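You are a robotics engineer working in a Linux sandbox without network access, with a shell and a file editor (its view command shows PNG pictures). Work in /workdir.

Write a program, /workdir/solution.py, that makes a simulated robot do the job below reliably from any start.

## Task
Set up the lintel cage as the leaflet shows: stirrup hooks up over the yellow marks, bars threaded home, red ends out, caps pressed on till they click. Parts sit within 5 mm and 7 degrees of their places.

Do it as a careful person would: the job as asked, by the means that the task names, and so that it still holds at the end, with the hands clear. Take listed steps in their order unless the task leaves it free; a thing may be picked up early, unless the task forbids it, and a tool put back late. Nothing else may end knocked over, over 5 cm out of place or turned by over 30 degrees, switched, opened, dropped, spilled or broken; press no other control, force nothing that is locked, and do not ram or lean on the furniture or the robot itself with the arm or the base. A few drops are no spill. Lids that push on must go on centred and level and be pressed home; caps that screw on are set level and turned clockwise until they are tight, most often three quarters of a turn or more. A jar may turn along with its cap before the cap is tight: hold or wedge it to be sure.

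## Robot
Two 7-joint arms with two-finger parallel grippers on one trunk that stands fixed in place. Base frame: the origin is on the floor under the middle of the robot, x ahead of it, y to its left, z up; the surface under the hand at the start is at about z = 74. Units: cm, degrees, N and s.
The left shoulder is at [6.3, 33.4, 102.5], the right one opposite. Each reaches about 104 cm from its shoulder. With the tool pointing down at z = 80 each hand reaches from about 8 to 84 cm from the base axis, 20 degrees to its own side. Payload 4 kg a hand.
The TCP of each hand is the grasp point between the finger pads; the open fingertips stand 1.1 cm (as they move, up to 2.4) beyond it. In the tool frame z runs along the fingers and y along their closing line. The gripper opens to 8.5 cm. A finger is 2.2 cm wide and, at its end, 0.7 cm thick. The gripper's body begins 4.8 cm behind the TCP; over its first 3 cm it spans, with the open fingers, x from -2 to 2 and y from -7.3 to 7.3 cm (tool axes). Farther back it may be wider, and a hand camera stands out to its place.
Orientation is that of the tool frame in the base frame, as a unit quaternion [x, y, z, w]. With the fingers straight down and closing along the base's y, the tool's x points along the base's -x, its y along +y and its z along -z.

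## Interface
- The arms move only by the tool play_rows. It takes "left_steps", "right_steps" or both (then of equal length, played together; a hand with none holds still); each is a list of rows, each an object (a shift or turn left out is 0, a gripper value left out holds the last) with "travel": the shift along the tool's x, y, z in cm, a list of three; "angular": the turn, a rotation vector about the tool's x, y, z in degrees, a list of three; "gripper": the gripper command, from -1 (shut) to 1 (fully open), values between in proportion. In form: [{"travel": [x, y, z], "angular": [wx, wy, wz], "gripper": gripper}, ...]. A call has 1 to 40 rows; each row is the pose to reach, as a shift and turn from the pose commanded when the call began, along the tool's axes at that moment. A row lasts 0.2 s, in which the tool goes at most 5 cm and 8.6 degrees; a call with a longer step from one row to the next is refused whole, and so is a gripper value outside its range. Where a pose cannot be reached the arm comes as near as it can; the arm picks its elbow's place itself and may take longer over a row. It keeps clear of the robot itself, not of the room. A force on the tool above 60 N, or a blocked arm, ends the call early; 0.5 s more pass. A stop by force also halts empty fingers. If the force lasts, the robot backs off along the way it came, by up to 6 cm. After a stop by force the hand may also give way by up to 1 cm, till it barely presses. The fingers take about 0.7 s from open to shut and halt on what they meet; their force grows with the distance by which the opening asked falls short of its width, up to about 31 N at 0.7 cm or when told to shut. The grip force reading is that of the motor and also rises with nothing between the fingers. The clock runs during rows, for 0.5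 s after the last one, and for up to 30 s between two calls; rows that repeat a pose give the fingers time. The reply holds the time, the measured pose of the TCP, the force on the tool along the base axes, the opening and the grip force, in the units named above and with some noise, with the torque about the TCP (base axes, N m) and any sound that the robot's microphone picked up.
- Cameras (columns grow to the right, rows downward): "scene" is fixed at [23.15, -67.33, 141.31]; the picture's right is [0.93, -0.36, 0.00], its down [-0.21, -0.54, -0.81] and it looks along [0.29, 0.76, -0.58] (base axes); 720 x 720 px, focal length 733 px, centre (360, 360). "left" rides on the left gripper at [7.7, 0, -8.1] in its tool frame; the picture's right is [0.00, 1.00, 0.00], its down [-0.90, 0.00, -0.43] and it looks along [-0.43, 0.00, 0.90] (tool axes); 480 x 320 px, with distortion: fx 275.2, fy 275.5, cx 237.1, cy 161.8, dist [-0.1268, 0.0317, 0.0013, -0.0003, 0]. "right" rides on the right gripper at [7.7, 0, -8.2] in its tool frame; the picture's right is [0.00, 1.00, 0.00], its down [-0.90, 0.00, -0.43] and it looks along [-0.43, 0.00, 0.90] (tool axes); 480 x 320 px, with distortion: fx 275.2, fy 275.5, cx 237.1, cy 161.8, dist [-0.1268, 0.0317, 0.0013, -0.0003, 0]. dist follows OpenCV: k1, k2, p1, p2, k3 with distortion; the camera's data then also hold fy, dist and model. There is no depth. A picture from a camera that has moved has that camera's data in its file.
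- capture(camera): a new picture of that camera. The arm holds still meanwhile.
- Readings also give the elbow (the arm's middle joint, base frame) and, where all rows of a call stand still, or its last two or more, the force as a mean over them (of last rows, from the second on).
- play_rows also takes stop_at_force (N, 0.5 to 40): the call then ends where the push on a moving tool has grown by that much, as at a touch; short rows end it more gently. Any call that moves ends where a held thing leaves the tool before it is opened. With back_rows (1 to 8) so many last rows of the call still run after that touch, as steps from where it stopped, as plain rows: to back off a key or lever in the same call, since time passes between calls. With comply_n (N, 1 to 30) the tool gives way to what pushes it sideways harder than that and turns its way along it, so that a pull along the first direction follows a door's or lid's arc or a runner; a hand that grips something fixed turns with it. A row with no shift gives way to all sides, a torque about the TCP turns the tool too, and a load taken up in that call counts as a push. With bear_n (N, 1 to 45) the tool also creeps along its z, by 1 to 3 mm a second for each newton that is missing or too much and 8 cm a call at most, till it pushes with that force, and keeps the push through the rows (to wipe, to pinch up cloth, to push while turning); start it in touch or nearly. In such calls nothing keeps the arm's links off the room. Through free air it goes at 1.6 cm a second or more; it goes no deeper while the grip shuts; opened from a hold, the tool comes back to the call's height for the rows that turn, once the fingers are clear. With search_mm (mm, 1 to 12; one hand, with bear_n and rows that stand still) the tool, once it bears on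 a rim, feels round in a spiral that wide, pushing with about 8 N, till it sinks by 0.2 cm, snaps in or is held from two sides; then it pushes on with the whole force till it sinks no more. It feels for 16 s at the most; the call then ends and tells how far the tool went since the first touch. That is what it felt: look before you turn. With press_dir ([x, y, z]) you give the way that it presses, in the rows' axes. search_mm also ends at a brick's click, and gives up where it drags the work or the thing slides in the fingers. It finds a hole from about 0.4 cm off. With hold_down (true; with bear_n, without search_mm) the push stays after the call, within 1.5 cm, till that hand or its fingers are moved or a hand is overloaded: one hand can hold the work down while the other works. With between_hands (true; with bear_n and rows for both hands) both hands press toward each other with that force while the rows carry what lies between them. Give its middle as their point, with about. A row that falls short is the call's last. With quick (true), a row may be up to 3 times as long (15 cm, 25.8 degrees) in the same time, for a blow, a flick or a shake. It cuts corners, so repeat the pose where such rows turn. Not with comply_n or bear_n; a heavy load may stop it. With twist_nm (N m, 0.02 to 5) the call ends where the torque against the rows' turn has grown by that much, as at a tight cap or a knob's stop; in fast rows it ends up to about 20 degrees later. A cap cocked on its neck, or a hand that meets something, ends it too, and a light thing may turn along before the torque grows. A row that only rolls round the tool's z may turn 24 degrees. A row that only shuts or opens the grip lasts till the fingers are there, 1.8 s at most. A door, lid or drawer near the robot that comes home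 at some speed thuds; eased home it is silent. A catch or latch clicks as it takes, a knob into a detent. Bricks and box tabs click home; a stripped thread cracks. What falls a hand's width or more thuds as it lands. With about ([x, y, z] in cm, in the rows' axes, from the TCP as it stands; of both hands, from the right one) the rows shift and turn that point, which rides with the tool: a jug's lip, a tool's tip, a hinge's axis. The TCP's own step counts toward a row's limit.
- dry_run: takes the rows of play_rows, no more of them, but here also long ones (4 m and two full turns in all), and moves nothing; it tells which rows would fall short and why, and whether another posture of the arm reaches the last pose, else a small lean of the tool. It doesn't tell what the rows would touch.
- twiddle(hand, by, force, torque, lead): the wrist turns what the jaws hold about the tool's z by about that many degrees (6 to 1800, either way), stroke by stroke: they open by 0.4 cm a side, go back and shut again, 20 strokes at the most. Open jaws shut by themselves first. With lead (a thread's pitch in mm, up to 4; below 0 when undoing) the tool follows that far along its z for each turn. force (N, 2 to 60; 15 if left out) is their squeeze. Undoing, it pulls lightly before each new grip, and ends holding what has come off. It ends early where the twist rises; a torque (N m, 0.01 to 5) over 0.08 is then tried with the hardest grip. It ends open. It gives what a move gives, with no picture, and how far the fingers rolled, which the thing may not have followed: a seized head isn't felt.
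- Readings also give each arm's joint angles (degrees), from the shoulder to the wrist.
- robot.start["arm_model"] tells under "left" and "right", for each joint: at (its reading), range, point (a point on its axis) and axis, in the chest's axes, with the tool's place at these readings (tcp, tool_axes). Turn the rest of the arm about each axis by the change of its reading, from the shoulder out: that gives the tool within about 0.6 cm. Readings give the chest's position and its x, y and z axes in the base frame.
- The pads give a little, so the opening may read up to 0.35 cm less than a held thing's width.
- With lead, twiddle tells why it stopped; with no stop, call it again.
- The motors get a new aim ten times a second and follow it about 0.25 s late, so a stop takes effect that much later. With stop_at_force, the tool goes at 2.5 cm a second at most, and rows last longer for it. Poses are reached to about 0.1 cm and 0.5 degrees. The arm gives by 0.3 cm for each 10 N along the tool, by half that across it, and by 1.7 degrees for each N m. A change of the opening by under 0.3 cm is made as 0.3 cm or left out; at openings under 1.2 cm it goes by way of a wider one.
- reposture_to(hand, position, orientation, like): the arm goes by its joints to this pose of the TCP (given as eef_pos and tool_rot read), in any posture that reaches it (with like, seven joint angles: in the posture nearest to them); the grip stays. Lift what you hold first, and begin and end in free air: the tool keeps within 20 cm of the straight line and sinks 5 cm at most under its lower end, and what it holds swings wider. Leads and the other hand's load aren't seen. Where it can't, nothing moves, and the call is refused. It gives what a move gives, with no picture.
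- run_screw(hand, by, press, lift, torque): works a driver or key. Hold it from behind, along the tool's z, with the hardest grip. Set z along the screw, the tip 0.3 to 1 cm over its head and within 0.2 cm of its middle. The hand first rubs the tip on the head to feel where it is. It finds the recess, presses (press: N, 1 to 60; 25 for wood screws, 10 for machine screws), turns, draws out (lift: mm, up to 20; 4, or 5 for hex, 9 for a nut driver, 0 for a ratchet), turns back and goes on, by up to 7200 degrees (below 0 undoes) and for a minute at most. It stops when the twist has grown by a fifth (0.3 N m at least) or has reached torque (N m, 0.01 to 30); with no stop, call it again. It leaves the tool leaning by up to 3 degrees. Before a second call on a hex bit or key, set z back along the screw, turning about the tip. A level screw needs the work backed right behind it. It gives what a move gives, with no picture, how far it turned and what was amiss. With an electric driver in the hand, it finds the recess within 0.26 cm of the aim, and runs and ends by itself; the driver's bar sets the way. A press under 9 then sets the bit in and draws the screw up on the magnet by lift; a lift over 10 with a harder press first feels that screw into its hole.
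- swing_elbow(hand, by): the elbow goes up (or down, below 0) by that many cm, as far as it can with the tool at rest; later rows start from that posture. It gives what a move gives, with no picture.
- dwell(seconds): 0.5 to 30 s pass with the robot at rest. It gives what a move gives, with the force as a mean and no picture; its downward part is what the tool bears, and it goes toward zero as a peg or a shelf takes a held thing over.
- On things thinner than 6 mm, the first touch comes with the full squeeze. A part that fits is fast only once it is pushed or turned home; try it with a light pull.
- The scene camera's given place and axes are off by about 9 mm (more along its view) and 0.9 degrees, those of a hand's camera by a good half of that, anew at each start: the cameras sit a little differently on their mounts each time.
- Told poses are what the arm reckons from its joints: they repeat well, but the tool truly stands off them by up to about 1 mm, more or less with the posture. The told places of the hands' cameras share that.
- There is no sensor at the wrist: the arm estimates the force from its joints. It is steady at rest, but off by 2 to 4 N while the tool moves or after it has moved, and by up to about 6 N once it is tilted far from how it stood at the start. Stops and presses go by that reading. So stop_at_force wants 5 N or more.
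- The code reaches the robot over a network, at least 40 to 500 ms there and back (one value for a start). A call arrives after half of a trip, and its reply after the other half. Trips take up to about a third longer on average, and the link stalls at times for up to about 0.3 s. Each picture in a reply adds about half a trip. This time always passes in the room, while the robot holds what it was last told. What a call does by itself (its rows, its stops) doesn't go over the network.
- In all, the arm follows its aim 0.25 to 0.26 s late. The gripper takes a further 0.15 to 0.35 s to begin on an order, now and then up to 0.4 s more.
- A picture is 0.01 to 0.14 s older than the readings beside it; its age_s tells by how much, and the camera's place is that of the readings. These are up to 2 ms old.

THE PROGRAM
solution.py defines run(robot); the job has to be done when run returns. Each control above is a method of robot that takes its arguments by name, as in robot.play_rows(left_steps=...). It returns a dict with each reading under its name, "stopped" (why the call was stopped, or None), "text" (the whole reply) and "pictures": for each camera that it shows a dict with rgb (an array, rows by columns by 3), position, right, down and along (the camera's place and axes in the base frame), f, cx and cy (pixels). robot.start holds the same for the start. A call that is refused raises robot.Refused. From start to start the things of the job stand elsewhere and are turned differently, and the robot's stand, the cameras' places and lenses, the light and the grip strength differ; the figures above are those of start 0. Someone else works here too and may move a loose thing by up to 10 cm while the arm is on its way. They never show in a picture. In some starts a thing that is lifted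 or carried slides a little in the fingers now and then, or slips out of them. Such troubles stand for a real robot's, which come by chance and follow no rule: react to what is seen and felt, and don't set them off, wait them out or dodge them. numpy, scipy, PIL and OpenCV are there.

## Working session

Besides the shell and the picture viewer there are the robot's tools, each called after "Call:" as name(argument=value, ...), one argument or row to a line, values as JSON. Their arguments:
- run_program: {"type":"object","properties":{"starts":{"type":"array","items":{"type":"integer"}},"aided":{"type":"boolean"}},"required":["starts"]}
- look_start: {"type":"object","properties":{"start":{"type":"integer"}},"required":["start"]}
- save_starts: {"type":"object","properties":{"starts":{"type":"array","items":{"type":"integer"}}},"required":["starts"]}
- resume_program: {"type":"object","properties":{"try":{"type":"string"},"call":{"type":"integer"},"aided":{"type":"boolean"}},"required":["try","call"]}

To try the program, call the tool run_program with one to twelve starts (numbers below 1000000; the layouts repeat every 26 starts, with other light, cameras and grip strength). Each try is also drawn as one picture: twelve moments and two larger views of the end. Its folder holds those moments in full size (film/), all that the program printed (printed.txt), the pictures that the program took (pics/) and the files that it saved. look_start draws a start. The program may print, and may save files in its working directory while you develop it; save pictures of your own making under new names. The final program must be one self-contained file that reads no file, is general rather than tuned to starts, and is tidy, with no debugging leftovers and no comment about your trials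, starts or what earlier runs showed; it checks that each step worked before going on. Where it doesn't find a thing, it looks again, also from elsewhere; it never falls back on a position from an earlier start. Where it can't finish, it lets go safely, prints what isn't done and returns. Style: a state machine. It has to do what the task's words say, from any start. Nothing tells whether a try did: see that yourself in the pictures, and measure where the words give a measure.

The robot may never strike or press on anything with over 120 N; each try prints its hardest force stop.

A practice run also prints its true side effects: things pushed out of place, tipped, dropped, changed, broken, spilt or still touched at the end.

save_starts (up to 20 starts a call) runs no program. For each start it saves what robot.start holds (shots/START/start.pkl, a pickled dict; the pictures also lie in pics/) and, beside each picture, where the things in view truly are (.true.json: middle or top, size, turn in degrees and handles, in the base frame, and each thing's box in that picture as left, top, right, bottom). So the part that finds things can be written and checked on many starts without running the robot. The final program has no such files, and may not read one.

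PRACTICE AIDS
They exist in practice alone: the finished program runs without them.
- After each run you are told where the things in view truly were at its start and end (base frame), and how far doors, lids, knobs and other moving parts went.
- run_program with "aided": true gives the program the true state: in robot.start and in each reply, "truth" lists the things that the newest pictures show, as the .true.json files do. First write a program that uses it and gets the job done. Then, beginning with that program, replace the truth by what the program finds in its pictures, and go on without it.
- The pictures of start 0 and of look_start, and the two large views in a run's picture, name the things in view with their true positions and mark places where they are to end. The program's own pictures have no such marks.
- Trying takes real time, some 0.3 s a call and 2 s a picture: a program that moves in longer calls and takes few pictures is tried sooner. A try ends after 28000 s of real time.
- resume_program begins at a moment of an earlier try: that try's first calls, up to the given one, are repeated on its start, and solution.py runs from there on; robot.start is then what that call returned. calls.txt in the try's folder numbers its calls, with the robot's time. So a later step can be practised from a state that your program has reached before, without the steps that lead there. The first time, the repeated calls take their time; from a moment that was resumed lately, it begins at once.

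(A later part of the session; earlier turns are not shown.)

Call:
run_program(
  starts=[210,211,212,213,214,215,216,217,218,219,220,221],
)

```text
start 210: the program ran to its end; ended at 819 s after 456 calls; force stops 0; side effects: none; picture: runs/041_start210/film.png
truly, at the start (base frame, cm): lintel stirrup middle [49.0, 38.8, 80.3], turned -89.0 degrees; lintel stirrup middle [49.1, 33.9, 80.3], turned -89.0 degrees; lintel stirrup middle [49.2, 28.9, 80.3], turned -89.0 degrees; lintel stirrup middle [49.3, 23.9, 80.3], turned -89.0 degrees; lintel stirrup middle [49.5, 18.9, 80.3], turned -89.0 degrees; red-ended bar middle [46.3, -10.1, 76.1], turned -179.0 degrees; red-ended bar middle [50.1, -10.0, 76.1], turned 1.0 degrees; red-ended bar middle [54.1, -9.9, 76.1], turned 1.0 degrees; red-ended bar middle [58.3, -9.8, 76.1], turned -179.0 degrees; mushroom cap middle [76.0, -2.3, 76.4], turned 177.0 degrees; mushroom cap middle [76.2, -10.1, 76.4], turned 177.0 degrees; mushroom cap middle [76.4, -17.9, 76.4], turned 177.0 degrees; mushroom cap middle [76.6, -25.7, 76.4], turned 177.0 degrees
truly, at the end (base frame, cm): lintel stirrup middle [66.5, 37.6, 83.0], turned -89.0 degrees; lintel stirrup middle [66.7, 31.8, 83.0], turned 91.0 degrees; lintel stirrup middle [66.8, 26.6, 83.0], turned -89.0 degrees; lintel stirrup middle [67.0, 20.8, 83.0], turned 91.0 degrees; lintel stirrup middle [67.2, 15.3, 83.0], turned -89.0 degrees; red-ended bar middle [63.7, 23.6, 87.0], turned -179.0 degrees; red-ended bar middle [70.0, 23.8, 87.0], turned 1.0 degrees; red-ended bar middle [63.8, 23.6, 78.8], turned 1.0 degrees; red-ended bar middle [70.0, 23.8, 78.8], turned -179.0 degrees; mushroom cap middle [64.2, 4.7, 87.0], turned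 -179.0 degrees; mushroom cap middle [70.4, 4.9, 87.0], turned -179.0 degrees; mushroom cap middle [64.2, 4.7, 78.8], turned -179.0 degrees; mushroom cap middle [70.4, 4.9, 78.8], turned -179.0 degrees
measure_jig: the jig does not match the left hand's pictures
press_cap: stopped in row 5 (right hand): the held thing left the tool
The cage is set up.

start 211: the program ran to its end; ended at 854 s after 386 calls; force stops 0; side effects: none; picture: runs/041_start211/film.png
truly, at the start (base frame, cm): lintel stirrup middle [40.0, 30.7, 80.3], turned -90.0 degrees; lintel stirrup middle [40.0, 25.7, 80.3], turned -90.0 degrees; lintel stirrup middle [40.0, 20.7, 80.3], turned -90.0 degrees; lintel stirrup middle [40.0, 15.7, 80.3], turned -90.0 degrees; lintel stirrup middle [39.9, 10.7, 80.3], turned -90.0 degrees; red-ended bar middle [35.9, -18.1, 76.1], turned 180.0 degrees; red-ended bar middle [39.8, -18.1, 76.1], turned 0.0 degrees; red-ended bar middle [43.8, -18.2, 76.1], turned 0.0 degrees; red-ended bar middle [47.9, -18.2, 76.1], turned 180.0 degrees; mushroom cap middle [65.9, -11.2, 76.4], turned 176.0 degrees; mushroom cap middle [65.9, -19.0, 76.4], turned 176.0 degrees; mushroom cap middle [65.8, -26.8, 76.4], turned 176.0 degrees; mushroom cap middle [65.8, -34.6, 76.4], turned 176.0 degrees
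truly, at the end (base frame, cm): lintel stirrup middle [57.5, 28.9, 83.0], turned -90.0 degrees; lintel stirrup middle [57.5, 23.3, 83.0], turned 90.0 degrees; lintel stirrup middle [57.5, 17.6, 83.0], turned -90.0 degrees; lintel stirrup middle [57.4, 12.2, 83.0], turned 90.0 degrees; lintel stirrup middle [57.5, 6.9, 83.0], turned -90.0 degrees; red-ended bar middle [54.3, 15.1, 87.0], turned 180.0 degrees; red-ended bar middle [60.6, 15.1, 87.0], turned 0.0 degrees; red-ended bar middle [54.4, 15.1, 78.8], turned 0.0 degrees; red-ended bar middle [60.6, 15.1, 78.8], turned 180.0 degrees; mushroom cap middle [54.3, -3.8, 87.0], turned 1.0 degrees; mushroom cap middle [60.5, -3.8, 87.0], turned 2.0 degrees; mushroom cap middle [54.3, -3.8, 78.8], turned 179.0 degrees; mushroom cap middle [60.5, -3.8, 78.8], turned 0.0 degrees
thread_bar: stopped in row 4 (right hand): the held thing left the tool
The cage is set up.

start 212: the program ran to its end; ended at 662 s after 373 calls; force stops 0; side effects: none; picture: runs/041_start212/film.png
truly, at the start (base frame, cm): lintel stirrup middle [41.9, 28.5, 80.3], turned -90.0 degrees; lintel stirrup middle [42.0, 23.5, 80.3], turned -90.0 degrees; lintel stirrup middle [42.0, 18.5, 80.3], turned -90.0 degrees; lintel stirrup middle [42.0, 13.5, 80.3], turned -90.0 degrees; lintel stirrup middle [42.0, 8.5, 80.3], turned -90.0 degrees; red-ended bar middle [38.2, -20.4, 76.1], turned -180.0 degrees; red-ended bar middle [42.0, -20.4, 76.1], turned 0.0 degrees; red-ended bar middle [46.0, -20.4, 76.1], turned 0.0 degrees; red-ended bar middle [50.2, -20.4, 76.1], turned -180.0 degrees; mushroom cap middle [68.1, -13.3, 76.4], turned 176.0 degrees; mushroom cap middle [68.1, -21.1, 76.4], turned 176.0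 degrees; mushroom cap middle [68.2, -28.9, 76.4], turned 176.0 degrees; mushroom cap middle [68.2, -36.7, 76.4], turned 176.0 degrees
truly, at the end (base frame, cm): lintel stirrup middle [59.4, 26.8, 83.0], turned -90.0 degrees; lintel stirrup middle [59.5, 21.1, 83.0], turned 91.0 degrees; lintel stirrup middle [59.4, 15.7, 83.0], turned -89.0 degrees; lintel stirrup middle [59.5, 10.1, 83.0], turned 90.0 degrees; lintel stirrup middle [59.6, 4.6, 83.0], turned -89.0 degrees; red-ended bar middle [56.4, 12.9, 87.0], turned -180.0 degrees; red-ended bar middle [62.6, 13.0, 87.0], turned 0.0 degrees; red-ended bar middle [56.4, 12.9, 78.8], turned 0.0 degrees; red-ended bar middle [62.6, 13.0, 78.8], turned -180.0 degrees; mushroom cap middle [56.4, -6.0, 87.0], turned 179.0 degrees; mushroom cap middle [62.7, -5.9, 87.0], turned 0.0 degrees; mushroom cap middle [56.5, -6.0, 78.8], turned 180.0 degrees; mushroom cap middle [62.7, -5.9, 78.8], turned 176.0 degrees
The cage is set up.

start 213: the program ran to its end; ended at 700 s after 369 calls; force stops 0; side effects: none; picture: runs/041_start213/film.png
truly, at the start (base frame, cm): lintel stirrup middle [49.0, 33.2, 80.3], turned -94.0 degrees; lintel stirrup middle [48.6, 28.2, 80.3], turned -94.0 degrees; lintel stirrup middle [48.2, 23.2, 80.3], turned -94.0 degrees; lintel stirrup middle [47.9, 18.2, 80.3], turned -94.0 degrees; lintel stirrup middle [47.5, 13.2, 80.3], turned -94.0 degrees; red-ended bar middle [41.5, -15.3, 76.1], turned 176.0 degrees; red-ended bar middle [45.3, -15.6, 76.1], turned -4.0 degrees; red-ended bar middle [49.2, -15.9, 76.1], turned -4.0 degrees; red-ended bar middle [53.4, -16.2, 76.1], turned 176.0 degrees; mushroom cap middle [71.8, -10.5, 76.4], turned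 172.0 degrees; mushroom cap middle [71.2, -18.3, 76.4], turned 172.0 degrees; mushroom cap middle [70.6, -26.1, 76.4], turned 172.0 degrees; mushroom cap middle [70.1, -33.8, 76.4], turned 172.0 degrees
truly, at the end (base frame, cm): lintel stirrup middle [66.3, 30.1, 83.0], turned -94.0 degrees; lintel stirrup middle [65.9, 24.6, 83.0], turned 86.0 degrees; lintel stirrup middle [65.6, 19.2, 83.0], turned -94.0 degrees; lintel stirrup middle [65.0, 13.6, 83.0], turned 86.0 degrees; lintel stirrup middle [64.8, 8.1, 83.0], turned -94.0 degrees; red-ended bar middle [62.2, 16.5, 87.0], turned 176.0 degrees; red-ended bar middle [68.4, 16.1, 87.0], turned -4.0 degrees; red-ended bar middle [62.2, 16.5, 78.8], turned -4.0 degrees; red-ended bar middle [68.4, 16.1, 78.8], turned 176.0 degrees; mushroom cap middle [60.7, -2.3, 87.0], turned 172.0 degrees; mushroom cap middle [67.0, -2.8, 87.0], turned -4.0 degrees; mushroom cap middle [60.8, -2.3, 78.8], turned 175.0 degrees; mushroom cap middle [67.0, -2.8, 78.8], turned -4.0 degrees
The cage is set up.

start 214: the program ran to its end; ended at 652 s after 373 calls; force stops 0; side effects: none; picture: runs/041_start214/film.png
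truly, at the start (base frame, cm): lintel stirrup middle [41.9, 32.9, 80.3], turned -88.0 degrees; lintel stirrup middle [42.0, 27.9, 80.3], turned -88.0 degrees; lintel stirrup middle [42.2, 22.9, 80.3], turned -88.0 degrees; lintel stirrup middle [42.4, 17.9, 80.3], turned -88.0 degrees; lintel stirrup middle [42.5, 12.9, 80.3], turned -88.0 degrees; red-ended bar middle [39.6, -16.1, 76.1], turned -178.0 degrees; red-ended bar middle [43.4, -16.0, 76.1], turned 2.0 degrees; red-ended bar middle [47.4, -15.8, 76.1], turned 2.0 degrees; red-ended bar middle [51.6, -15.7, 76.1], turned -178.0 degrees; mushroom cap middle [69.2, -8.1, 76.4], turned 178.0 degrees; mushroom cap middle [69.5, -15.9, 76.4], turned 178.0 degrees; mushroom cap middle [69.7, -23.7, 76.4], turned 178.0 degrees; mushroom cap middle [70.0, -31.5, 76.4], turned 178.0 degrees
truly, at the end (base frame, cm): lintel stirrup middle [59.4, 31.8, 83.0], turned -88.0 degrees; lintel stirrup middle [59.7, 26.2, 83.0], turned 92.0 degrees; lintel stirrup middle [59.7, 20.7, 83.0], turned -88.0 degrees; lintel stirrup middle [59.9, 15.0, 83.0], turned 92.0 degrees; lintel stirrup middle [60.2, 9.5, 83.0], turned -88.0 degrees; red-ended bar middle [56.8, 17.6, 87.0], turned -178.0 degrees; red-ended bar middle [63.0, 17.9, 87.0], turned 2.0 degrees; red-ended bar middle [56.8, 17.8, 78.8], turned 2.0 degrees; red-ended bar middle [63.0, 17.9, 78.8], turned -178.0 degrees; mushroom cap middle [57.4, -1.3, 87.0], turned -179.0 degrees; mushroom cap middle [63.6, -1.0, 87.0], turned -179.0 degrees; mushroom cap middle [57.4, -1.1, 78.8], turned -178.0 degrees; mushroom cap middle [63.6, -1.0, 78.8], turned -179.0 degrees
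The cage is set up.

start 215: the program ran to its end; ended at 672 s after 364 calls; force stops 0; side effects: none; picture: runs/041_start215/film.png
truly, at the start (base frame, cm): lintel stirrup middle [40.2, 44.3, 80.3], turned -86.0 degrees; lintel stirrup middle [40.5, 39.3, 80.3], turned -86.0 degrees; lintel stirrup middle [40.8, 34.3, 80.3], turned -86.0 degrees; lintel stirrup middle [41.2, 29.3, 80.3], turned -86.0 degrees; lintel stirrup middle [41.5, 24.3, 80.3], turned -86.0 degrees; red-ended bar middle [39.5, -4.8, 76.1], turned -176.0 degrees; red-ended bar middle [43.3, -4.5, 76.1], turned 4.0 degrees; red-ended bar middle [47.3, -4.3, 76.1], turned 4.0 degrees; red-ended bar middle [51.4, -4.0, 76.1], turned -176.0 degrees; mushroom cap middle [68.9, 4.2, 76.4], turned 180.0 degrees; mushroom cap middle [69.4, -3.6, 76.4], turned 180.0 degrees; mushroom cap middle [69.9, -11.4, 76.4], turned 180.0 degrees; mushroom cap middle [70.4, -19.2, 76.4], turned 180.0 degrees
truly, at the end (base frame, cm): lintel stirrup middle [57.7, 43.7, 83.0], turned -86.0 degrees; lintel stirrup middle [58.2, 37.9, 83.0], turned 94.0 degrees; lintel stirrup middle [58.5, 32.6, 83.0], turned -86.0 degrees; lintel stirrup middle [58.8, 27.1, 83.0], turned 94.0 degrees; lintel stirrup middle [59.3, 21.7, 83.0], turned -86.0 degrees; red-ended bar middle [55.5, 29.6, 87.0], turned -176.0 degrees; red-ended bar middle [61.8, 30.0, 87.0], turned 4.0 degrees; red-ended bar middle [55.5, 29.6, 78.8], turned 4.0 degrees; red-ended bar middle [61.8, 30.0, 78.8], turned -176.0 degrees; mushroom cap middle [56.8, 10.8, 87.0], turned -177.0 degrees; mushroom cap middle [63.0, 11.2, 87.0], turned 5.0 degrees; mushroom cap middle [56.8, 10.8, 78.8], turned 5.0 degrees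; mushroom cap middle [63.0, 11.2, 78.8], turned -177.0 degrees
The cage is set up.

start 216: the program ran to its end; ended at 648 s after 359 calls; force stops 0; side effects: none; picture: runs/041_start216/film.png
truly, at the start (base frame, cm): lintel stirrup middle [45.7, 40.9, 80.3], turned -94.0 degrees; lintel stirrup middle [45.3, 35.9, 80.3], turned -94.0 degrees; lintel stirrup middle [45.0, 30.9, 80.3], turned -94.0 degrees; lintel stirrup middle [44.6, 25.9, 80.3], turned -94.0 degrees; lintel stirrup middle [44.2, 20.9, 80.3], turned -94.0 degrees; red-ended bar middle [38.1, -7.6, 76.1], turned 176.0 degrees; red-ended bar middle [41.9, -7.9, 76.1], turned -4.0 degrees; red-ended bar middle [45.9, -8.2, 76.1], turned -4.0 degrees; red-ended bar middle [50.0, -8.5, 76.1], turned 176.0 degrees; mushroom cap middle [68.4, -2.9, 76.4], turned 171.0 degrees; mushroom cap middle [67.8, -10.6, 76.4], turned 171.0 degrees; mushroom cap middle [67.2, -18.4, 76.4], turned 171.0 degrees; mushroom cap middle [66.6, -26.2, 76.4], turned 171.0 degrees
truly, at the end (base frame, cm): lintel stirrup middle [63.0, 37.5, 83.0], turned -94.0 degrees; lintel stirrup middle [62.6, 32.1, 83.0], turned 86.0 degrees; lintel stirrup middle [62.3, 26.8, 83.0], turned -94.0 degrees; lintel stirrup middle [61.8, 21.1, 83.0], turned 85.0 degrees; lintel stirrup middle [61.4, 15.6, 83.0], turned -94.0 degrees; red-ended bar middle [58.8, 24.2, 87.0], turned 176.0 degrees; red-ended bar middle [65.1, 23.7, 87.0], turned -4.0 degrees; red-ended bar middle [58.9, 24.2, 78.8], turned -4.0 degrees; red-ended bar middle [65.1, 23.7, 78.8], turned 176.0 degrees; mushroom cap middle [57.4, 5.4, 87.0], turned 175.0 degrees; mushroom cap middle [63.6, 4.9, 87.0], turned 175.0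 degrees; mushroom cap middle [57.4, 5.4, 78.8], turned 3.0 degrees; mushroom cap middle [63.6, 4.9, 78.8], turned 0.0 degrees
The cage is set up.

start 217: the program ran to its end; ended at 661 s after 368 calls; force stops 0; side effects: none; picture: runs/041_start217/film.png
truly, at the start (base frame, cm): lintel stirrup middle [46.5, 38.3, 80.3], turned -94.0 degrees; lintel stirrup middle [46.2, 33.4, 80.3], turned -94.0 degrees; lintel stirrup middle [45.8, 28.4, 80.3], turned -94.0 degrees; lintel stirrup middle [45.5, 23.4, 80.3], turned -94.0 degrees; lintel stirrup middle [45.1, 18.4, 80.3], turned -94.0 degrees; red-ended bar middle [39.2, -10.1, 76.1], turned 176.0 degrees; red-ended bar middle [43.0, -10.4, 76.1], turned -4.0 degrees; red-ended bar middle [47.0, -10.7, 76.1], turned -4.0 degrees; red-ended bar middle [51.1, -11.0, 76.1], turned 176.0 degrees; mushroom cap middle [69.5, -5.2, 76.4], turned 172.0 degrees; mushroom cap middle [69.0, -13.0, 76.4], turned 172.0 degrees; mushroom cap middle [68.4, -20.8, 76.4], turned 172.0 degrees; mushroom cap middle [67.9, -28.6, 76.4], turned 172.0 degrees
truly, at the end (base frame, cm): lintel stirrup middle [63.8, 35.4, 83.0], turned -94.0 degrees; lintel stirrup middle [63.4, 29.7, 83.0], turned 86.0 degrees; lintel stirrup middle [63.1, 24.2, 83.0], turned -93.0 degrees; lintel stirrup middle [62.6, 18.7, 83.0], turned 87.0 degrees; lintel stirrup middle [62.4, 13.2, 83.0], turned -94.0 degrees; red-ended bar middle [59.7, 21.8, 87.0], turned 176.0 degrees; red-ended bar middle [66.0, 21.3, 87.0], turned -4.0 degrees; red-ended bar middle [59.7, 21.8, 78.8], turned -4.0 degrees; red-ended bar middle [66.0, 21.3, 78.8], turned 176.0 degrees; mushroom cap middle [58.4, 2.9, 87.0], turned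 175.0 degrees; mushroom cap middle [64.6, 2.5, 87.0], turned -3.0 degrees; mushroom cap middle [58.4, 2.9, 78.8], turned 175.0 degrees; mushroom cap middle [64.6, 2.5, 78.8], turned 175.0 degrees
thread_bar: the bar has run against something
The cage is set up.

start 218: the program ran to its end; ended at 678 s after 370 calls; force stops 0; side effects: none; picture: runs/041_start218/film.png
truly, at the start (base frame, cm): lintel stirrup middle [39.9, 34.0, 80.3], turned -84.0 degrees; lintel stirrup middle [40.4, 29.0, 80.3], turned -84.0 degrees; lintel stirrup middle [41.0, 24.0, 80.3], turned -84.0 degrees; lintel stirrup middle [41.5, 19.1, 80.3], turned -84.0 degrees; lintel stirrup middle [42.1, 14.1, 80.3], turned -84.0 degrees; red-ended bar middle [41.3, -15.1, 76.1], turned -174.0 degrees; red-ended bar middle [45.1, -14.6, 76.1], turned 6.0 degrees; red-ended bar middle [49.1, -14.2, 76.1], turned 6.0 degrees; red-ended bar middle [53.3, -13.7, 76.1], turned -174.0 degrees; mushroom cap middle [70.3, -4.8, 76.4], turned -178.0 degrees; mushroom cap middle [71.2, -12.5, 76.4], turned -178.0 degrees; mushroom cap middle [72.0, -20.3, 76.4], turned -178.0 degrees; mushroom cap middle [72.9, -28.0, 76.4], turned -178.0 degrees
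truly, at the end (base frame, cm): lintel stirrup middle [57.5, 34.1, 83.0], turned -84.0 degrees; lintel stirrup middle [58.0, 28.6, 83.0], turned 97.0 degrees; lintel stirrup middle [58.7, 23.2, 83.0], turned -84.0 degrees; lintel stirrup middle [59.2, 17.5, 83.0], turned 96.0 degrees; lintel stirrup middle [59.9, 12.3, 83.0], turned -84.0 degrees; red-ended bar middle [55.9, 20.0, 87.0], turned -174.0 degrees; red-ended bar middle [62.1, 20.7, 87.0], turned 6.0 degrees; red-ended bar middle [55.9, 20.0, 78.8], turned 6.0 degrees; red-ended bar middle [62.1, 20.7, 78.8], turned -174.0 degrees; mushroom cap middle [57.9, 1.3, 87.0], turned -174.0 degrees; mushroom cap middle [64.2, 1.9, 87.0], turned -174.0 degrees; mushroom cap middle [58.0, 1.3, 78.8], turned -174.0 degrees; mushroom cap middle [64.1, 1.9, 78.8], turned 8.0 degrees
The cage is set up.

start 219: the program ran to its end; ended at 684 s after 360 calls; force stops 0; side effects: none; picture: runs/041_start219/film.png
truly, at the start (base frame, cm): lintel stirrup middle [55.3, 31.1, 80.3], turned -96.0 degrees; lintel stirrup middle [54.8, 26.2, 80.3], turned -96.0 degrees; lintel stirrup middle [54.3, 21.2, 80.3], turned -96.0 degrees; lintel stirrup middle [53.8, 16.2, 80.3], turned -96.0 degrees; lintel stirrup middle [53.4, 11.2, 80.3], turned -96.0 degrees; red-ended bar middle [46.7, -17.1, 76.1], turned 174.0 degrees; red-ended bar middle [50.5, -17.5, 76.1], turned -6.0 degrees; red-ended bar middle [54.4, -17.9, 76.1], turned -6.0 degrees; red-ended bar middle [58.6, -18.3, 76.1], turned 174.0 degrees; mushroom cap middle [77.1, -13.0, 76.4], turned 170.0 degrees; mushroom cap middle [76.4, -20.8, 76.4], turned 170.0 degrees; mushroom cap middle [75.6, -28.6, 76.4], turned 170.0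 degrees; mushroom cap middle [74.8, -36.3, 76.4], turned 170.0 degrees
truly, at the end (base frame, cm): lintel stirrup middle [72.6, 27.7, 83.0], turned -96.0 degrees; lintel stirrup middle [71.9, 21.9, 83.0], turned 84.0 degrees; lintel stirrup middle [71.5, 16.7, 83.0], turned -95.0 degrees; lintel stirrup middle [70.9, 11.3, 83.0], turned 84.0 degrees; lintel stirrup middle [70.5, 5.7, 83.0], turned -96.0 degrees; red-ended bar middle [68.1, 14.2, 87.0], turned 174.0 degrees; red-ended bar middle [74.3, 13.6, 87.0], turned -6.0 degrees; red-ended bar middle [68.1, 14.2, 78.8], turned -6.0 degrees; red-ended bar middle [74.3, 13.6, 78.8], turned 174.0 degrees; mushroom cap middle [66.2, -4.6, 87.0], turned 173.0 degrees; mushroom cap middle [72.5, -5.2, 87.0], turned 173.0 degrees; mushroom cap middle [66.2, -4.6, 78.8], turned -6.0 degrees; mushroom cap middle [72.5, -5.2, 78.8], turned -3.0 degrees
The cage is set up.

start 220: the program ran to its end; ended at 709 s after 386 calls; force stops 0; side effects: none; picture: runs/041_start220/film.png
truly, at the start (base frame, cm): lintel stirrup middle [48.5, 42.6, 80.3], turned -92.0 degrees; lintel stirrup middle [48.3, 37.6, 80.3], turned -92.0 degrees; lintel stirrup middle [48.1, 32.6, 80.3], turned -92.0 degrees; lintel stirrup middle [48.0, 27.6, 80.3], turned -92.0 degrees; lintel stirrup middle [47.8, 22.6, 80.3], turned -92.0 degrees; red-ended bar middle [42.9, -6.2, 76.1], turned 178.0 degrees; red-ended bar middle [46.7, -6.3, 76.1], turned -2.0 degrees; red-ended bar middle [50.7, -6.4, 76.1], turned -2.0 degrees; red-ended bar middle [54.8, -6.6, 76.1], turned 178.0 degrees; mushroom cap middle [73.0, -0.2, 76.4], turned 174.0 degrees; mushroom cap middle [72.7, -8.0, 76.4], turned 174.0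 degrees; mushroom cap middle [72.4, -15.8, 76.4], turned 174.0 degrees; mushroom cap middle [72.2, -23.6, 76.4], turned 174.0 degrees
truly, at the end (base frame, cm): lintel stirrup middle [65.8, 40.2, 83.0], turned -92.0 degrees; lintel stirrup middle [65.8, 34.7, 83.0], turned 88.0 degrees; lintel stirrup middle [65.6, 29.2, 83.0], turned -92.0 degrees; lintel stirrup middle [65.3, 23.4, 83.0], turned 88.0 degrees; lintel stirrup middle [65.2, 18.0, 83.0], turned -93.0 degrees; red-ended bar middle [62.3, 26.5, 87.0], turned 178.0 degrees; red-ended bar middle [68.6, 26.3, 87.0], turned -2.0 degrees; red-ended bar middle [62.3, 26.5, 78.8], turned -2.0 degrees; red-ended bar middle [68.5, 26.3, 78.8], turned 178.0 degrees; mushroom cap middle [61.6, 7.6, 87.0], turned 175.0 degrees; mushroom cap middle [67.9, 7.4, 87.0], turned -1.0 degrees; mushroom cap middle [61.7, 7.6, 78.8], turned 178.0 degrees; mushroom cap middle [67.9, 7.4, 78.8], turned 177.0 degrees
measure_jig: the jig does not match the left hand's pictures
The cage is set up.

start 221: the program ran to its end; ended at 816 s after 445 calls; force stops 0; side effects: none; picture: runs/041_start221/film.png
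truly, at the start (base frame, cm): lintel stirrup middle [54.8, 30.1, 80.3], turned -96.0 degrees; lintel stirrup middle [54.2, 25.1, 80.3], turned -96.0 degrees; lintel stirrup middle [53.7, 20.2, 80.3], turned -96.0 degrees; lintel stirrup middle [53.1, 15.2, 80.3], turned -96.0 degrees; lintel stirrup middle [52.6, 10.2, 80.3], turned -96.0 degrees; red-ended bar middle [45.5, -18.1, 76.1], turned 174.0 degrees; red-ended bar middle [49.3, -18.5, 76.1], turned -6.0 degrees; red-ended bar middle [53.3, -18.9, 76.1], turned -6.0 degrees; red-ended bar middle [57.4, -19.4, 76.1], turned 174.0 degrees; mushroom cap middle [76.0, -14.3, 76.4], turned 170.0 degrees; mushroom cap middle [75.2, -22.1, 76.4], turned 170.0 degrees; mushroom cap middle [74.3, -29.9, 76.4], turned 170.0 degrees; mushroom cap middle [73.4, -37.6, 76.4], turned 170.0 degrees
truly, at the end (base frame, cm): lintel stirrup middle [72.0, 26.5, 83.0], turned -96.0 degrees; lintel stirrup middle [71.3, 20.7, 83.0], turned 84.0 degrees; lintel stirrup middle [70.8, 15.3, 83.0], turned -96.0 degrees; lintel stirrup middle [70.1, 10.0, 83.0], turned 84.0 degrees; lintel stirrup middle [69.6, 4.5, 83.0], turned -96.0 degrees; red-ended bar middle [67.3, 13.0, 87.0], turned 174.0 degrees; red-ended bar middle [73.6, 12.3, 87.0], turned -6.0 degrees; red-ended bar middle [67.4, 13.0, 78.8], turned -6.0 degrees; red-ended bar middle [73.5, 12.3, 78.8], turned 174.0 degrees; mushroom cap middle [65.2, -5.7, 87.0], turned 172.0 degrees; mushroom cap middle [71.5, -6.4, 87.0], turned 172.0 degrees; mushroom cap middle [65.3, -5.8, 78.8], turned 170.0 degrees; mushroom cap middle [71.4, -6.4, 78.8], turned 172.0 degrees
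thread_bar: stopped in row 5 (right hand): the held thing left the tool
The cage is set up.
```

```bash
cd /workdir && cmp solution.py /tmp/solution_041.py && echo same && wc -l solution.py && ls && ls -d */041* 2>/dev/null | head -30
```

```text
same
1987 solution.py
__pycache__
dev
pics
runs
shots
solution.py
src
start0
v
runs/041_start210
runs/041_start211
runs/041_start212
runs/041_start213
runs/041_start214
runs/041_start215
runs/041_start216
runs/041_start217
runs/041_start218
runs/041_start219
runs/041_start220
runs/041_start221
```

```bash
cd /workdir && sed -n 1,140p solution.py
```

```text
"""Sets up a lintel cage in its jig: five stirrups, four bars and four caps.

The left hand sets the stirrups; the right hand threads the bars and presses the caps on.
Whichever hand is free watches the other one with its camera. Things are found by fitting
their outlines to several pictures at once, after both hand cameras have been calibrated on
the jig. The class Job at the end is the state machine.

Units are cm, degrees and N. A pose is a 4 x 4 matrix in the robot's base frame.
"""
import itertools
from collections import namedtuple
from contextlib import suppress
from functools import cache, cached_property, partial
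from operator import itemgetter

import cv2
import numpy as np
from scipy.ndimage import gaussian_filter1d
from scipy.spatial import cKDTree
from scipy.spatial.distance import cdist
from scipy.spatial.transform import Rotation

# The jig, in its own frame: the origin lies in the middle of its bed, x runs across it,
# y along it from the entry plate to the end plate, and z up.
BENCH_Z = 74.0
BED_HEIGHT = 3.5
SLOT_Y = (-11.0, -5.5, 0.0, 5.5, 11.0)
POST_HEIGHT = 5.0
HOLE_X = (3.125, -3.125)
HOLE_Z = (1.3, 9.57)
ENTRY_Y = -17.39
PLATE_Y = 15.0
HOME_Y = 16.9
JIG_BOXES = (
    [((-7.0, -17.8, -BED_HEIGHT), (7.0, 17.8, 0.0)),
     ((-5.3, ENTRY_Y, 0.0), (5.3, -PLATE_Y, 12.0)),
     ((-5.3, PLATE_Y, 0.0), (5.3, 17.3, 12.0))]
    + [((x - 0.75, y - 0.8, 0.0), (x + 0.75, y + 0.8, POST_HEIGHT))
       for x in (-4.45, 4.45) for y in SLOT_Y])

FULL_OPENING = 8.5
PAD_HALF = 1.1
CAMERA_IN_TOOL = np.array([[0.0, -0.9028, -0.43, 7.7],
                           [1.0, 0.0, 0.0, 0.0],
                           [0.0, -0.43, 0.9028, -8.1],
                           [0.0, 0.0, 0.0, 1.0]])
X, Y, Z = np.eye(3)
RANDOM = np.random.default_rng(0)
BY_RATING = itemgetter(0)


class Setback(Exception):
    """A step did not work out; the job looks at the bench again and goes on from there."""


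class NoWay(Setback):
    """A hand cannot get to a pose."""


# ----------------------------------------------------------------------------- geometry

def unit(vectors):
    vectors = np.asarray(vectors)
    return vectors / (np.linalg.norm(vectors, axis=-1, keepdims=True) + 1e-9)


def turn(rotation_vector):
    return Rotation.from_rotvec(rotation_vector, degrees=True).as_matrix()


def turn_vector(rotation):
    return Rotation.from_matrix(rotation).as_rotvec(degrees=True)


def make_pose(position=(0.0, 0.0, 0.0), rotation=np.eye(3)):
    """One pose, or a stack of them."""
    position, rotation = np.asarray(position), np.asarray(rotation)
    pose = np.zeros(np.broadcast_shapes(position.shape[:-1], rotation.shape[:-2]) + (4, 4))
    pose[..., :3, :3], pose[..., :3, 3], pose[..., 3, 3] = rotation, position, 1.0
    return pose


def place(pose):
    return pose[..., :3, 3]


def axes(pose):
    return pose[..., :3, :3]


def inverse(pose):
    return make_pose(-axes(pose).T @ place(pose), axes(pose).T)


def rotate(pose, vectors):
    return np.asarray(vectors, float) @ np.swapaxes(axes(pose), -1, -2)


def transform(pose, points):
    return rotate(pose, points) + (place(pose) if pose.ndim == 2 else place(pose)[:, None])


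def shifted(pose, shift):
    return make_pose(place(pose) + shift, axes(pose))


def nudged(pose, change):
    """The pose shifted along its own axes by change[:3] and turned about them by change[3:]."""
    change = np.asarray(change, float)
    return pose @ make_pose(change[..., :3], turn(change[..., 3:]))


def squared(pose):
    """The pose without the rounding errors that have built up in its axes."""
    return make_pose(place(pose), turn(turn_vector(axes(pose))))


def gap(first, second):
    """The distance and the angle between two poses."""
    return (np.linalg.norm(place(first) - place(second)),
            np.linalg.norm(turn_vector(axes(first).T @ axes(second))))


def tool_axes(yaw, lean=0.0):
    """Fingers down with the camera looking along yaw; a lean swings the fingers that way too."""
    return turn(yaw * Z) @ turn((180.0 - lean) * Y)


def between(start, end, step, angle_step=7.5):
    """Evenly spaced poses after start, up to and including end."""
    distance, angle = gap(start, end)
    count = int(max(1, np.ceil(distance / step), np.ceil(angle / angle_step)))
    share = np.arange(1, count + 1)[:, None] / count
    change = inverse(start) @ end
    return list(nudged(start, share * np.r_[place(change), turn_vector(axes(change))]))


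def path(waypoints, step, angle_step=7.5):
    """Poses on the straight lines from the first waypoint through all the others."""
    return [pose for start, end in zip(waypoints, waypoints[1:]) if max(gap(start, end)) > 0.005
```

```bash
cd /workdir && ls runs/041_start210 runs/041_start210/film && for s in 210 220; do echo == $s; cat runs/041_start$s/printed.txt; done; grep -n "def measure_jig" -A75 solution.py
```

```text
runs/041_start210:
calls.txt
film
film.png
pics
printed.txt
solution.py

runs/041_start210/film:
00_0s.png
01_24s.png
02_71s.png
03_100s.png
04_151s.png
05_191s.png
06_271s.png
07_342s.png
08_473s.png
09_590s.png
10_770s.png
11_819s.png
== 210
measure_jig: the jig does not match the left hand's pictures
press_cap: stopped in row 5 (right hand): the held thing left the tool
The cage is set up.
== 220
measure_jig: the jig does not match the left hand's pictures
The cage is set up.
1733:    def measure_jig(self):
1734-        """Calibrates both cameras on the jig, reads its marks and lays out the steps of the job."""
1735-        views = []
1736-        for arm, sights in ((self.left, ((-9, (-22, -6, 19)), (-9, (6, 14, 24)), (0, (-14, 18, 24)),
1737-                                         (9, (-22, 0, 16)), (9, (-6, -18, 19)), (9, (8, -12, 22)))),
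1738-                            (self.right, ((8, (-14, -22, 22)), (6, (0, -26, 24)), (-6, (-24, -4, 19)),
1739-                                          (-8, (0, -10, 24)), (-16, (-14, -20, 18)), (-16, (2, -22, 17))))):
1740-            self.park(arm.other)
1741-            for y, offset in sights:
1742-                views += self.look(arm, transform(self.jig, (0, y, 4)), [offset])
1743-        jig, shares = calibrate(self.jig, views)
1744-        for arm in (self.left, self.right):
1745-            if sum(share > 0.6 for view, share in zip(views, shares) if view.arm is arm) < 3:
1746-                raise Setback(f"the jig does not match the {arm.side} hand's pictures")
1747-        sides = marked_sides(jig, views)
1748-        self.set_jig(jig)
1749-        for slot in reversed(range(len(SLOT_Y))):
1750-            pose = make_pose((0, SLOT_Y[slot], 5.5), turn(90 * (1 + sides[slot]) * Z))
1751-            self.seats.append(Seat(f"stirrup {slot + 1}", Stirrup, jig @ pose))
1752-        for row, z, sag in zip(("lower", "upper"), HOLE_Z, (0.0, 1.4)):
1753-            for kind, y in ((Bar, HOME_Y - Bar.HALF), (Cap, HOME_Y - 2 * Bar.HALF + 0.5)):
1754-                self.seats += [Seat(f"{row} {side} {kind.NAME}", kind, jig @ make_pose((x, y, z)), sag)
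1755-                               for side, x in zip(("far", "near"), HOLE_X)]
1756-        self.bench.parts = [seat.kind() for seat in self.seats]
1757-        return self.survey
1758-
1759-    def survey(self):
1760-        """Looks all round for the parts whose place is not known."""
1761-        for arm, kinds, spots in (
1762-                (self.right, (Bar, Cap), [(-6, -38), (2, -24), (2, -54), (-16, -18), (8, -8), (-18, -56)]),
1763-                (self.left, (Stirrup,), [(-16, 3), (-2, 0), (-12, -14), (-12, 20), (9, 8), (9, -14)])):
1764-            centres = [transform(self.jig, (x, y, 0)) for x, y in spots]
1765-            if arm is self.arm and self.trouble_spot is not None:
1766-                centres.insert(0, np.r_[(centres[0] + 2 * self.trouble_spot)[:2] / 3, self.jig[2, 3]])
1767-            for centre in centres:
1768-                if all(part.pose is not None for kind in kinds for part in self.loose_parts(kind)):
1769-                    break
1770-                self.park(arm.other)
1771-                views = self.look(arm, centre, np.multiply(self.ALL_ROUND, 1.2 if Bar in kinds else 1.0), 6)
1772-                for kind in kinds:
1773-                    self.take_stock(kind, views, centre)
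1774-        self.trouble_spot = None
1775-        return self.choose
1776-
1777-    def choose(self):
1778-        """Takes the leaflet's next step, a part for it (strayed ones first) and a way to take hold of that."""
1779-        self.seat = seat = next((seat for seat in self.seats if seat.part is None), None)
1780-        if seat is None or seat.tries >= self.TRIES_PER_SEAT:
1781-            return None
1782-        if seat.tries == 0:
1783-            self.link.clicked = False
1784-        seat.tries += 1
1785-        self.arm, self.part = self.left if seat.kind is Stirrup else self.right, None
1786-        parts = [part for part in self.loose_parts(seat.kind) if part.pose is not None]
1787-        parts.sort(key=lambda part: (not seat.holds(part.pose), not seat.entered_by(part.pose), part.stored(part.pose),
1788-                                     -place(part.pose) @ rotate(self.jig, part.TAKEN_FROM)))
1789-        if not parts:
1790-            raise Setback(f"no {seat.kind.NAME} shows")
1791-        if seat.holds(parts[0].pose) and (seat.kind is not Cap or self.link.clicked):
1792-            seat.part = parts[0]
1793-            return self.choose
1794-        for _, alike in itertools.groupby(parts, key=lambda part: part.stored(part.pose)):
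1795-            for last_resort, part in itertools.product((False, True), alike):
1796-                access = self.way_to_take(part, last_resort)
1797-                if access:
1798-                    self.part, self.access = part, access
1799-                    return self.pick
1800-        for part in parts:
1801-            part.pose = None
1802-        self.bench.failed_tools.clear()
1803-        raise Setback(f"there is no way to take hold of a {seat.kind.NAME}")
1804-
1805-    def pick(self):
1806-        """Goes to the part, makes sure that it is still there, and takes hold of it."""
1807-        arm, part, access = self.arm, self.part, self.access
1808-        tool_in_part = inverse(part.pose) @ access.tool
```

```bash
cd /workdir && cat dev/q9.py | head -60; for s in 210 220; do echo == $s; head -70 runs/041_start$s/calls.txt | cut -c1-140; done
```

```text
# feasible viewpoints per layout, and their least shoulder angle
exec(open('/workdir/dev/replay.py').read())
job,V,L=replay('runs/031_start106',58,'pick')
SIGHTS={'left':((-9, (-22, -6, 19)), (-9, (6, 14, 24)), (0, (-14, 18, 24)),(9, (-22, 0, 16)), (9, (-6, -18, 19)), (9, (8, -12, 22))),'right':((8, (-14, -22, 22)), (6, (0, -26, 24)), (-6, (-24, -4, 19)),(-8, (0, -10, 24)), (-16, (-14, -20, 18)), (-16, (2, -22, 17)))}
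R=dict(job.link.readings); job.link.readings=R
def put(arm,pose):
    q=arm.kinematics.posture(pose); R[arm.side+'_eef_pos']=place(pose); R[arm.side+'_tool_rot']=Rotation.from_matrix(axes(pose)).as_quat(); R[arm.side+'_joint angles']=q; return q
def tries(arm,pairs):
    o=[]
    for t,off in pairs:
        try: o.append(str(round(put(arm,job.bench.viewpoint(arm,t+rotate(j,off),t))[1])))
        except NoWay: o.append('x')
    return ','.join(o)
for n in (25,3,20,7,8,15,11,2):
    j=true_jig(n); job.set_jig(j); out=[]
    for arm in (job.left,job.right):
        pk=[round(put(a,make_pose(transform(j,job.PARKING[a.side]),tool_axes(180 if a is job.left else 90)))[1]) for a in (arm,arm.other)]
        out+=[pk[0],tries(arm,[(transform(j,(0,y,4)),o) for y,o in SIGHTS[arm.side]])]
        c,k=((-16,3,0),1) if arm is job.left else ((-6,-38,0),1.2)
        out+=[tries(arm,[(transform(j,c),np.multiply(o,k)) for o in job.ALL_ROUND]),'|']
    print(n,*out)
== 210
1 0.1 s capture
2 5.7 s play_rows
3 8.8 s play_rows
4 10.8 s play_rows
5 10.9 s capture
6 12.3 s play_rows
7 19.1 s reposture_to
8 20.4 s play_rows
9 20.5 s capture
10 24.5 s play_rows
11 24.5 s capture
12 27.6 s play_rows
13 27.6 s capture
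14 33.1 s play_rows
15 36.3 s play_rows
16 36.3 s capture
17 38.1 s play_rows
18 38.2 s capture
19 41.2 s play_rows
20 45.4 s play_rows
21 45.5 s capture
22 48.1 s play_rows
23 49.1 s dwell
24 49.9 s play_rows
25 50.0 s capture
26 55.9 s play_rows
27 58.6 s play_rows
28 58.7 s capture
29 64.2 s play_rows
30 64.2 s capture
31 69.1 s play_rows
32 69.1 s capture
33 71.3 s play_rows
34 71.4 s capture
35 71.9 s capture
36 72.1 s capture
37 79.0 s reposture_to
38 79.0 s capture
39 82.0 s play_rows
40 83.9 s play_rows
41 83.9 s capture
42 85.5 s play_rows
43 92.0 s reposture_to
44 93.4 s play_rows
45 93.5 s capture
46 96.6 s play_rows
47 96.6 s capture
48 100.1 s play_rows
49 100.1 s capture
50 105.7 s play_rows
51 109.0 s play_rows
52 109.1 s capture
53 110.9 s play_rows
54 110.9 s capture
55 114.7 s play_rows
56 118.9 s play_rows
57 119.0 s capture
58 121.5 s play_rows
59 121.6 s capture
60 127.4 s play_rows
61 129.8 s play_rows
62 129.9 s capture
63 134.6 s play_rows
64 134.7 s capture
65 139.7 s play_rows
66 139.8 s capture
67 141.8 s play_rows
68 141.8 s capture
69 143.8 s play_rows
70 146.5 s play_rows
== 220
1 0.1 s capture
2 5.8 s play_rows
3 9.0 s play_rows
4 13.4 s reposture_to
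5 14.9 s play_rows
6 15.0 s capture
7 20.3 s play_rows
8 20.4 s capture
9 24.4 s play_rows
10 24.5 s capture
11 28.0 s play_rows
12 28.1 s capture
13 30.0 s play_rows
14 39.2 s reposture_to
15 40.6 s play_rows
16 40.7 s capture
17 42.8 s play_rows
18 42.9 s capture
19 46.1 s play_rows
20 49.6 s play_rows
21 49.8 s capture
22 52.0 s play_rows
23 52.1 s capture
24 57.7 s play_rows
25 60.0 s play_rows
26 60.1 s capture
27 65.6 s play_rows
28 65.7 s capture
29 70.0 s play_rows
30 70.2 s capture
31 72.0 s play_rows
32 72.2 s capture
33 72.8 s capture
34 73.1 s capture
35 78.5 s play_rows
36 78.6 s capture
37 81.4 s play_rows
38 83.3 s play_rows
39 83.4 s capture
40 85.1 s play_rows
41 91.8 s reposture_to
42 93.2 s play_rows
43 93.3 s capture
44 96.5 s play_rows
45 96.6 s capture
46 100.1 s play_rows
47 100.2 s capture
48 102.2 s play_rows
49 111.5 s reposture_to
50 113.0 s play_rows
51 113.1 s capture
52 115.0 s play_rows
53 115.1 s capture
54 118.2 s play_rows
55 121.7 s play_rows
56 121.8 s capture
57 123.7 s play_rows
58 123.8 s capture
59 129.4 s play_rows
60 131.6 s play_rows
61 131.7 s capture
62 137.2 s play_rows
63 137.3 s capture
64 141.6 s play_rows
65 141.8 s capture
66 143.8 s play_rows
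67 143.9 s capture
68 145.2 s play_rows
69 148.0 s play_rows
70 148.1 s capture
```

```bash
cd /workdir && cat dev/replay.py | head -80; grep -n "^def calibrate" -A62 solution.py; sed -n 1660,1733p solution.py; ls runs/041_start210/pics | head -60
```

```text
# replay(dir, n): runs that try's own program on its recorded replies up to call n; gives (namespace, job)
exec(open('/workdir/dev/off.py').read())
class Stop(BaseException): pass
def replay(d,n,state=None):
    d=os.path.abspath(d); L=pickle.load(open(d+'/rec.pkl','rb')); cwd=os.getcwd(); os.makedirs('/tmp/b',exist_ok=True); os.chdir('/tmp/b')
    class R:
        class Refused(Exception): pass
        start=L[0][2]; log=[L[0]]
        def __getattr__(s,name):
            def f(**kw):
                i=len(s.log)
                if i>n: raise Stop
                assert L[i][0]==name,(i,name,L[i][0]); s.log.append(L[i])
                if 'refused' in L[i][2]: raise s.Refused(L[i][2]['refused'])
                return L[i][2]
            return f
    ns={}; exec(compile(open(d+'/solution.py').read(),d+'/solution.py','exec'),ns); job=ns['Job'](R()); ns['VIEWS']=V=[]
    ns['_wrap'](ns['Arm'],'look',lambda s,r,b: (setattr(r,'i',len(R.log)-1),V.append(r),[x.__dict__.pop(k,None) for x in V[:-8] for k in('streaks','layers','balanced')]))
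    ns['print']=lambda *a:None
    def halt(s):
        if len(R.log)>n: raise Stop
    if state: ns['_wrap'](ns['Job'],state,before=halt)
    try: job.run()
    except Stop: pass
    os.chdir(cwd)
    for o in [job,job.bench,job.left,job.right,job.left.kinematics,job.right.kinematics,*job.seats,*job.bench.parts,*V]: o.__class__=globals()[type(o).__name__]
    for s in job.seats: s.kind=globals()[s.kind.__name__]
    job.holders={globals()[k.__name__]:v for k,v in job.holders.items()}
    return job,V,L
def worst(solids,P):
    out=[]
    for k,(f,lo,hi) in enumerate(solids):
        l=(P-place(f))@axes(f); o=np.maximum(lo[:,None]-l,l-hi[:,None]).max(2); b,i=np.unravel_index(o.argmin(),o.shape); out.append((round(o.min(),2),k,int(b),P[i]))
    return min(out,key=lambda t:t[0])
670:def calibrate(jig, views):
671-    """Fits the jig's pose and the cameras' mounts to the views. Gives the pose and each view's match."""
672-    outline, faces, middles = jig_outline()
673-    arms = list(dict.fromkeys(view.arm for view in views))
674-    spread = np.r_[3, 3, 0.03, 0.02, 0.02, 10, np.tile([0.5] * 3 + [0.6] * 3, len(arms))]
675-    values = np.concatenate([np.zeros(6)] + [arm.mount for arm in arms])
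676-    shifts = np.mgrid[-21:22:1.5, -21:22:1.5].reshape(2, -1).T
677-
678-    def match(view, pose, reach, slide):
679-        edges = outline.at(pose)
680-        facing = (unit(place(view.pose) - edges.points) * rotate(pose, faces)).sum(axis=1) > 0.3
681-        index = np.flatnonzero(facing & view.sees(edges.points, [boxes_at(pose, JIG_BOXES)]))
682-        pixels, normals = view.normals(edges.only(index))
683-        layers, shift = edges.layers[index], np.zeros(2)
684-        if slide:
685-            contrast = view.contrast(pixels[:, None] + shifts, 2 * normals[:, None], layers)
686-            shift = shifts[np.clip(contrast, -20, 60).sum(axis=0).argmax()]
687-        inner = view.project(transform(pose, (outline.points[index] + middles[index]) / 2))[0]
688-        there = (layers == DARK) | (sample(view.layers[YELLOW], inner + shift) > 30)
689-        found, contrast = nearest_peaks(partial(view.contrast, layers=layers), pixels + shift, normals, reach)
690-        good = there & (contrast > 12)
691-        close = good & (np.linalg.norm(found - pixels, axis=1) < 1.2)
692-        return view, index[good], found[good], normals[good], close.sum() / max(there.sum(), 20)
693-
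694-    def misfit(values):
695-        points, errors = transform(nudged(jig, values[:6]), outline.points), []
696-        for view, index, found, normals, _ in matches:
697-            camera = nudged(view.told, values[6:].reshape(-1, 6)[arms.index(view.arm)])
698-            errors.append(((view.project(points[index], camera)[0] - found) * normals).sum(axis=1))
699-        return np.concatenate(errors)
700-
701-    for arm in arms:
702-        arm.tint = np.median([view.tint for view in views if view.arm is arm], axis=0)
703-    for stage, reach in enumerate((6, 5, 5, 3, 2, 2, 1.5)):
704-        matches = [match(view, nudged(jig, values[:6]), reach, stage < 2) for view in views]
705-        values = adjust(misfit, values, spread, max(0.4, reach / 3))
706-        for arm, mount in zip(arms, values[6:].reshape(-1, 6)):
707-            arm.mount = mount
708-    return nudged(jig, values[:6]), [share for *_, share in matches]
709-
710-
711-def marked_sides(jig, views):
712-    """For each slot the side of the jig (-1 or 1 along its x) that bears the yellow mark."""
713-    solids, sides = [boxes_at(jig, JIG_BOXES)], []
714-    for y in SLOT_Y:
715-        yellowness = []
716-        for side in (-1, 1):
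717-            points = transform(jig, [middle + 0.1 * face + share * along for share in (-0.6, 0, 0.6)
718-                                     for middle, _, along, face in mark_patches(side, y)])
719-            values = [sample(view.layers[YELLOW], view.project(points)[0])[view.sees(points, solids)]
720-                      for view in views]
721-            yellowness.append(np.median(np.concatenate(values + [[0.0]])))
722-        if abs(yellowness[1] - yellowness[0]) < 15:
723-            raise Setback("a yellow mark does not show")
724-        sides.append(1 if yellowness[1] > yellowness[0] else -1)
725-    return sides
726-
727-
728-# ---------------------------------------------------------------------------- the parts
729-
730-def tube_outline(points, tangents, radius, eye, layer):
731-    """The two sides of a tube as they show from an eye."""
732-    across = np.cross(tangents, unit(points - eye))
            settled = np.less(gap(self.arm.load_pose, pose), (0.6, 3)).all()
            if not (settled or self.way_to_put([self.access.pose])):
                raise Setback(f"the {self.part.NAME} has shifted too far in the fingers")
            self.go(self.arm.tool_for(pose))
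            if settled:
                break

    def lower_to(self, pose, height):
        """Lowers the part from a height above a pose till it rests there."""
        arm, above = self.arm, shifted(pose, height * Z)
        self.bring_to(above, place(above) - 2 * Z)
        arm.follow([arm.tool_for(pose)], 0.5, guard=10)
        self.check_grip()
        if gap(arm.load_pose, pose)[0] > 0.5:
            arm.move([arm.tool_for(above)], 1.5)
            raise Setback(f"the {self.part.NAME} does not go all the way down")

    def let_go(self, opening):
        arm = self.arm
        self.part.pose, arm.load = self.part.plain(arm.load_pose), None
        arm.open_to(opening)
        arm.move([drawn_back(arm.aim)], 2.0)

    def lose_track(self, pose):
        """Marks the part as one that has to be looked for, beginning near a pose."""
        self.trouble_spot, self.part.pose = place(pose), None

    def locate(self, part, views, spread=(1, 1, 1, 20, 20, 20)):
        """Updates the pose of a part that should be about where it was. False if it does not show."""
        pose, share = fit(type(part), part.pose, views, self.bench.solids(part), spread)
        if share > part.LEAST_SHARE:
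            part.pose = part.settled(pose)
        return share > part.LEAST_SHARE

    def take_stock(self, kind, views, centre):
        """Checks the known parts of a kind that are in view, and searches for the missing ones."""
        def gone(part):
            in_view = part.pose is not None and sum(view.project(place(part.pose))[1] for view in views) >= 3
            return in_view and not self.locate(part, views)

        for part in filter(gone, self.loose_parts(kind)):
            part.pose = None
        for seat in self.seats:
            if seat.kind is kind is Stirrup and seat.part and (gone(seat.part) or not seat.holds(seat.part.pose)):
                seat.part.pose = seat.part = None
        lost = [part for part in self.loose_parts(kind) if part.pose is None]
        known = [part.pose for part in self.bench.parts if type(part) is kind and part.pose is not None]
        found = search(kind, len(lost), views, centre, self.bench.solids(), known)
        for part, pose in zip(lost, found):
            part.pose = pose
        for part in lost[:len(found)]:
            self.locate(part, views)
            if self.seat is None and kind.stored(part.pose):
                self.holders[kind].append(kind.on_holder(part.pose))
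                self.bench.add_fixture(boxes_at(self.holders[kind][-1], kind.HOLDER))

    # States

    def find_jig(self):
        """Looks for the jig, first from where the hands are and then from elsewhere."""
        def overviews():
            yield self.left.look()
            yield self.right.look()
            for arm, y in ((self.left, 25), (self.left, 50), (self.right, -10), (self.right, -35)):
                yield from self.bench.look(arm, np.array([62, y, BENCH_Z]), [(-20, 0, 46)])

        for view in overviews():
            clearness, jig = spot_jig(view)
            if clearness > 0.3:
                self.set_jig(calibrate(jig, [view])[0])
                return self.measure_jig
        raise Setback("the jig does not show")

    def measure_jig(self):
000_left.json
000_left.png
000_right.json
000_right.png
000_scene.json
000_scene.png
001_left.json
001_left.png
007_left.json
007_left.png
012_left.json
012_left.png
015_left.json
015_left.png
017_left.json
017_left.png
021_left.json
021_left.png
024_left.json
024_left.png
028_right.json
028_right.png
032_right.json
032_right.png
036_right.json
036_right.png
039_right.json
039_right.png
041_right.json
041_right.png
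044_right.json
044_right.png
045_left.json
045_left.png
046_right.json
046_right.png
049_left.json
049_left.png
052_left.json
052_left.png
058_left.json
058_left.png
060_left.json
060_left.png
063_left.json
063_left.png
067_left.json
067_left.png
069_left.json
069_left.png
073_right.json
073_right.png
076_right.json
076_right.png
080_right.json
080_right.png
082_right.json
082_right.png
085_right.json
085_right.png
```

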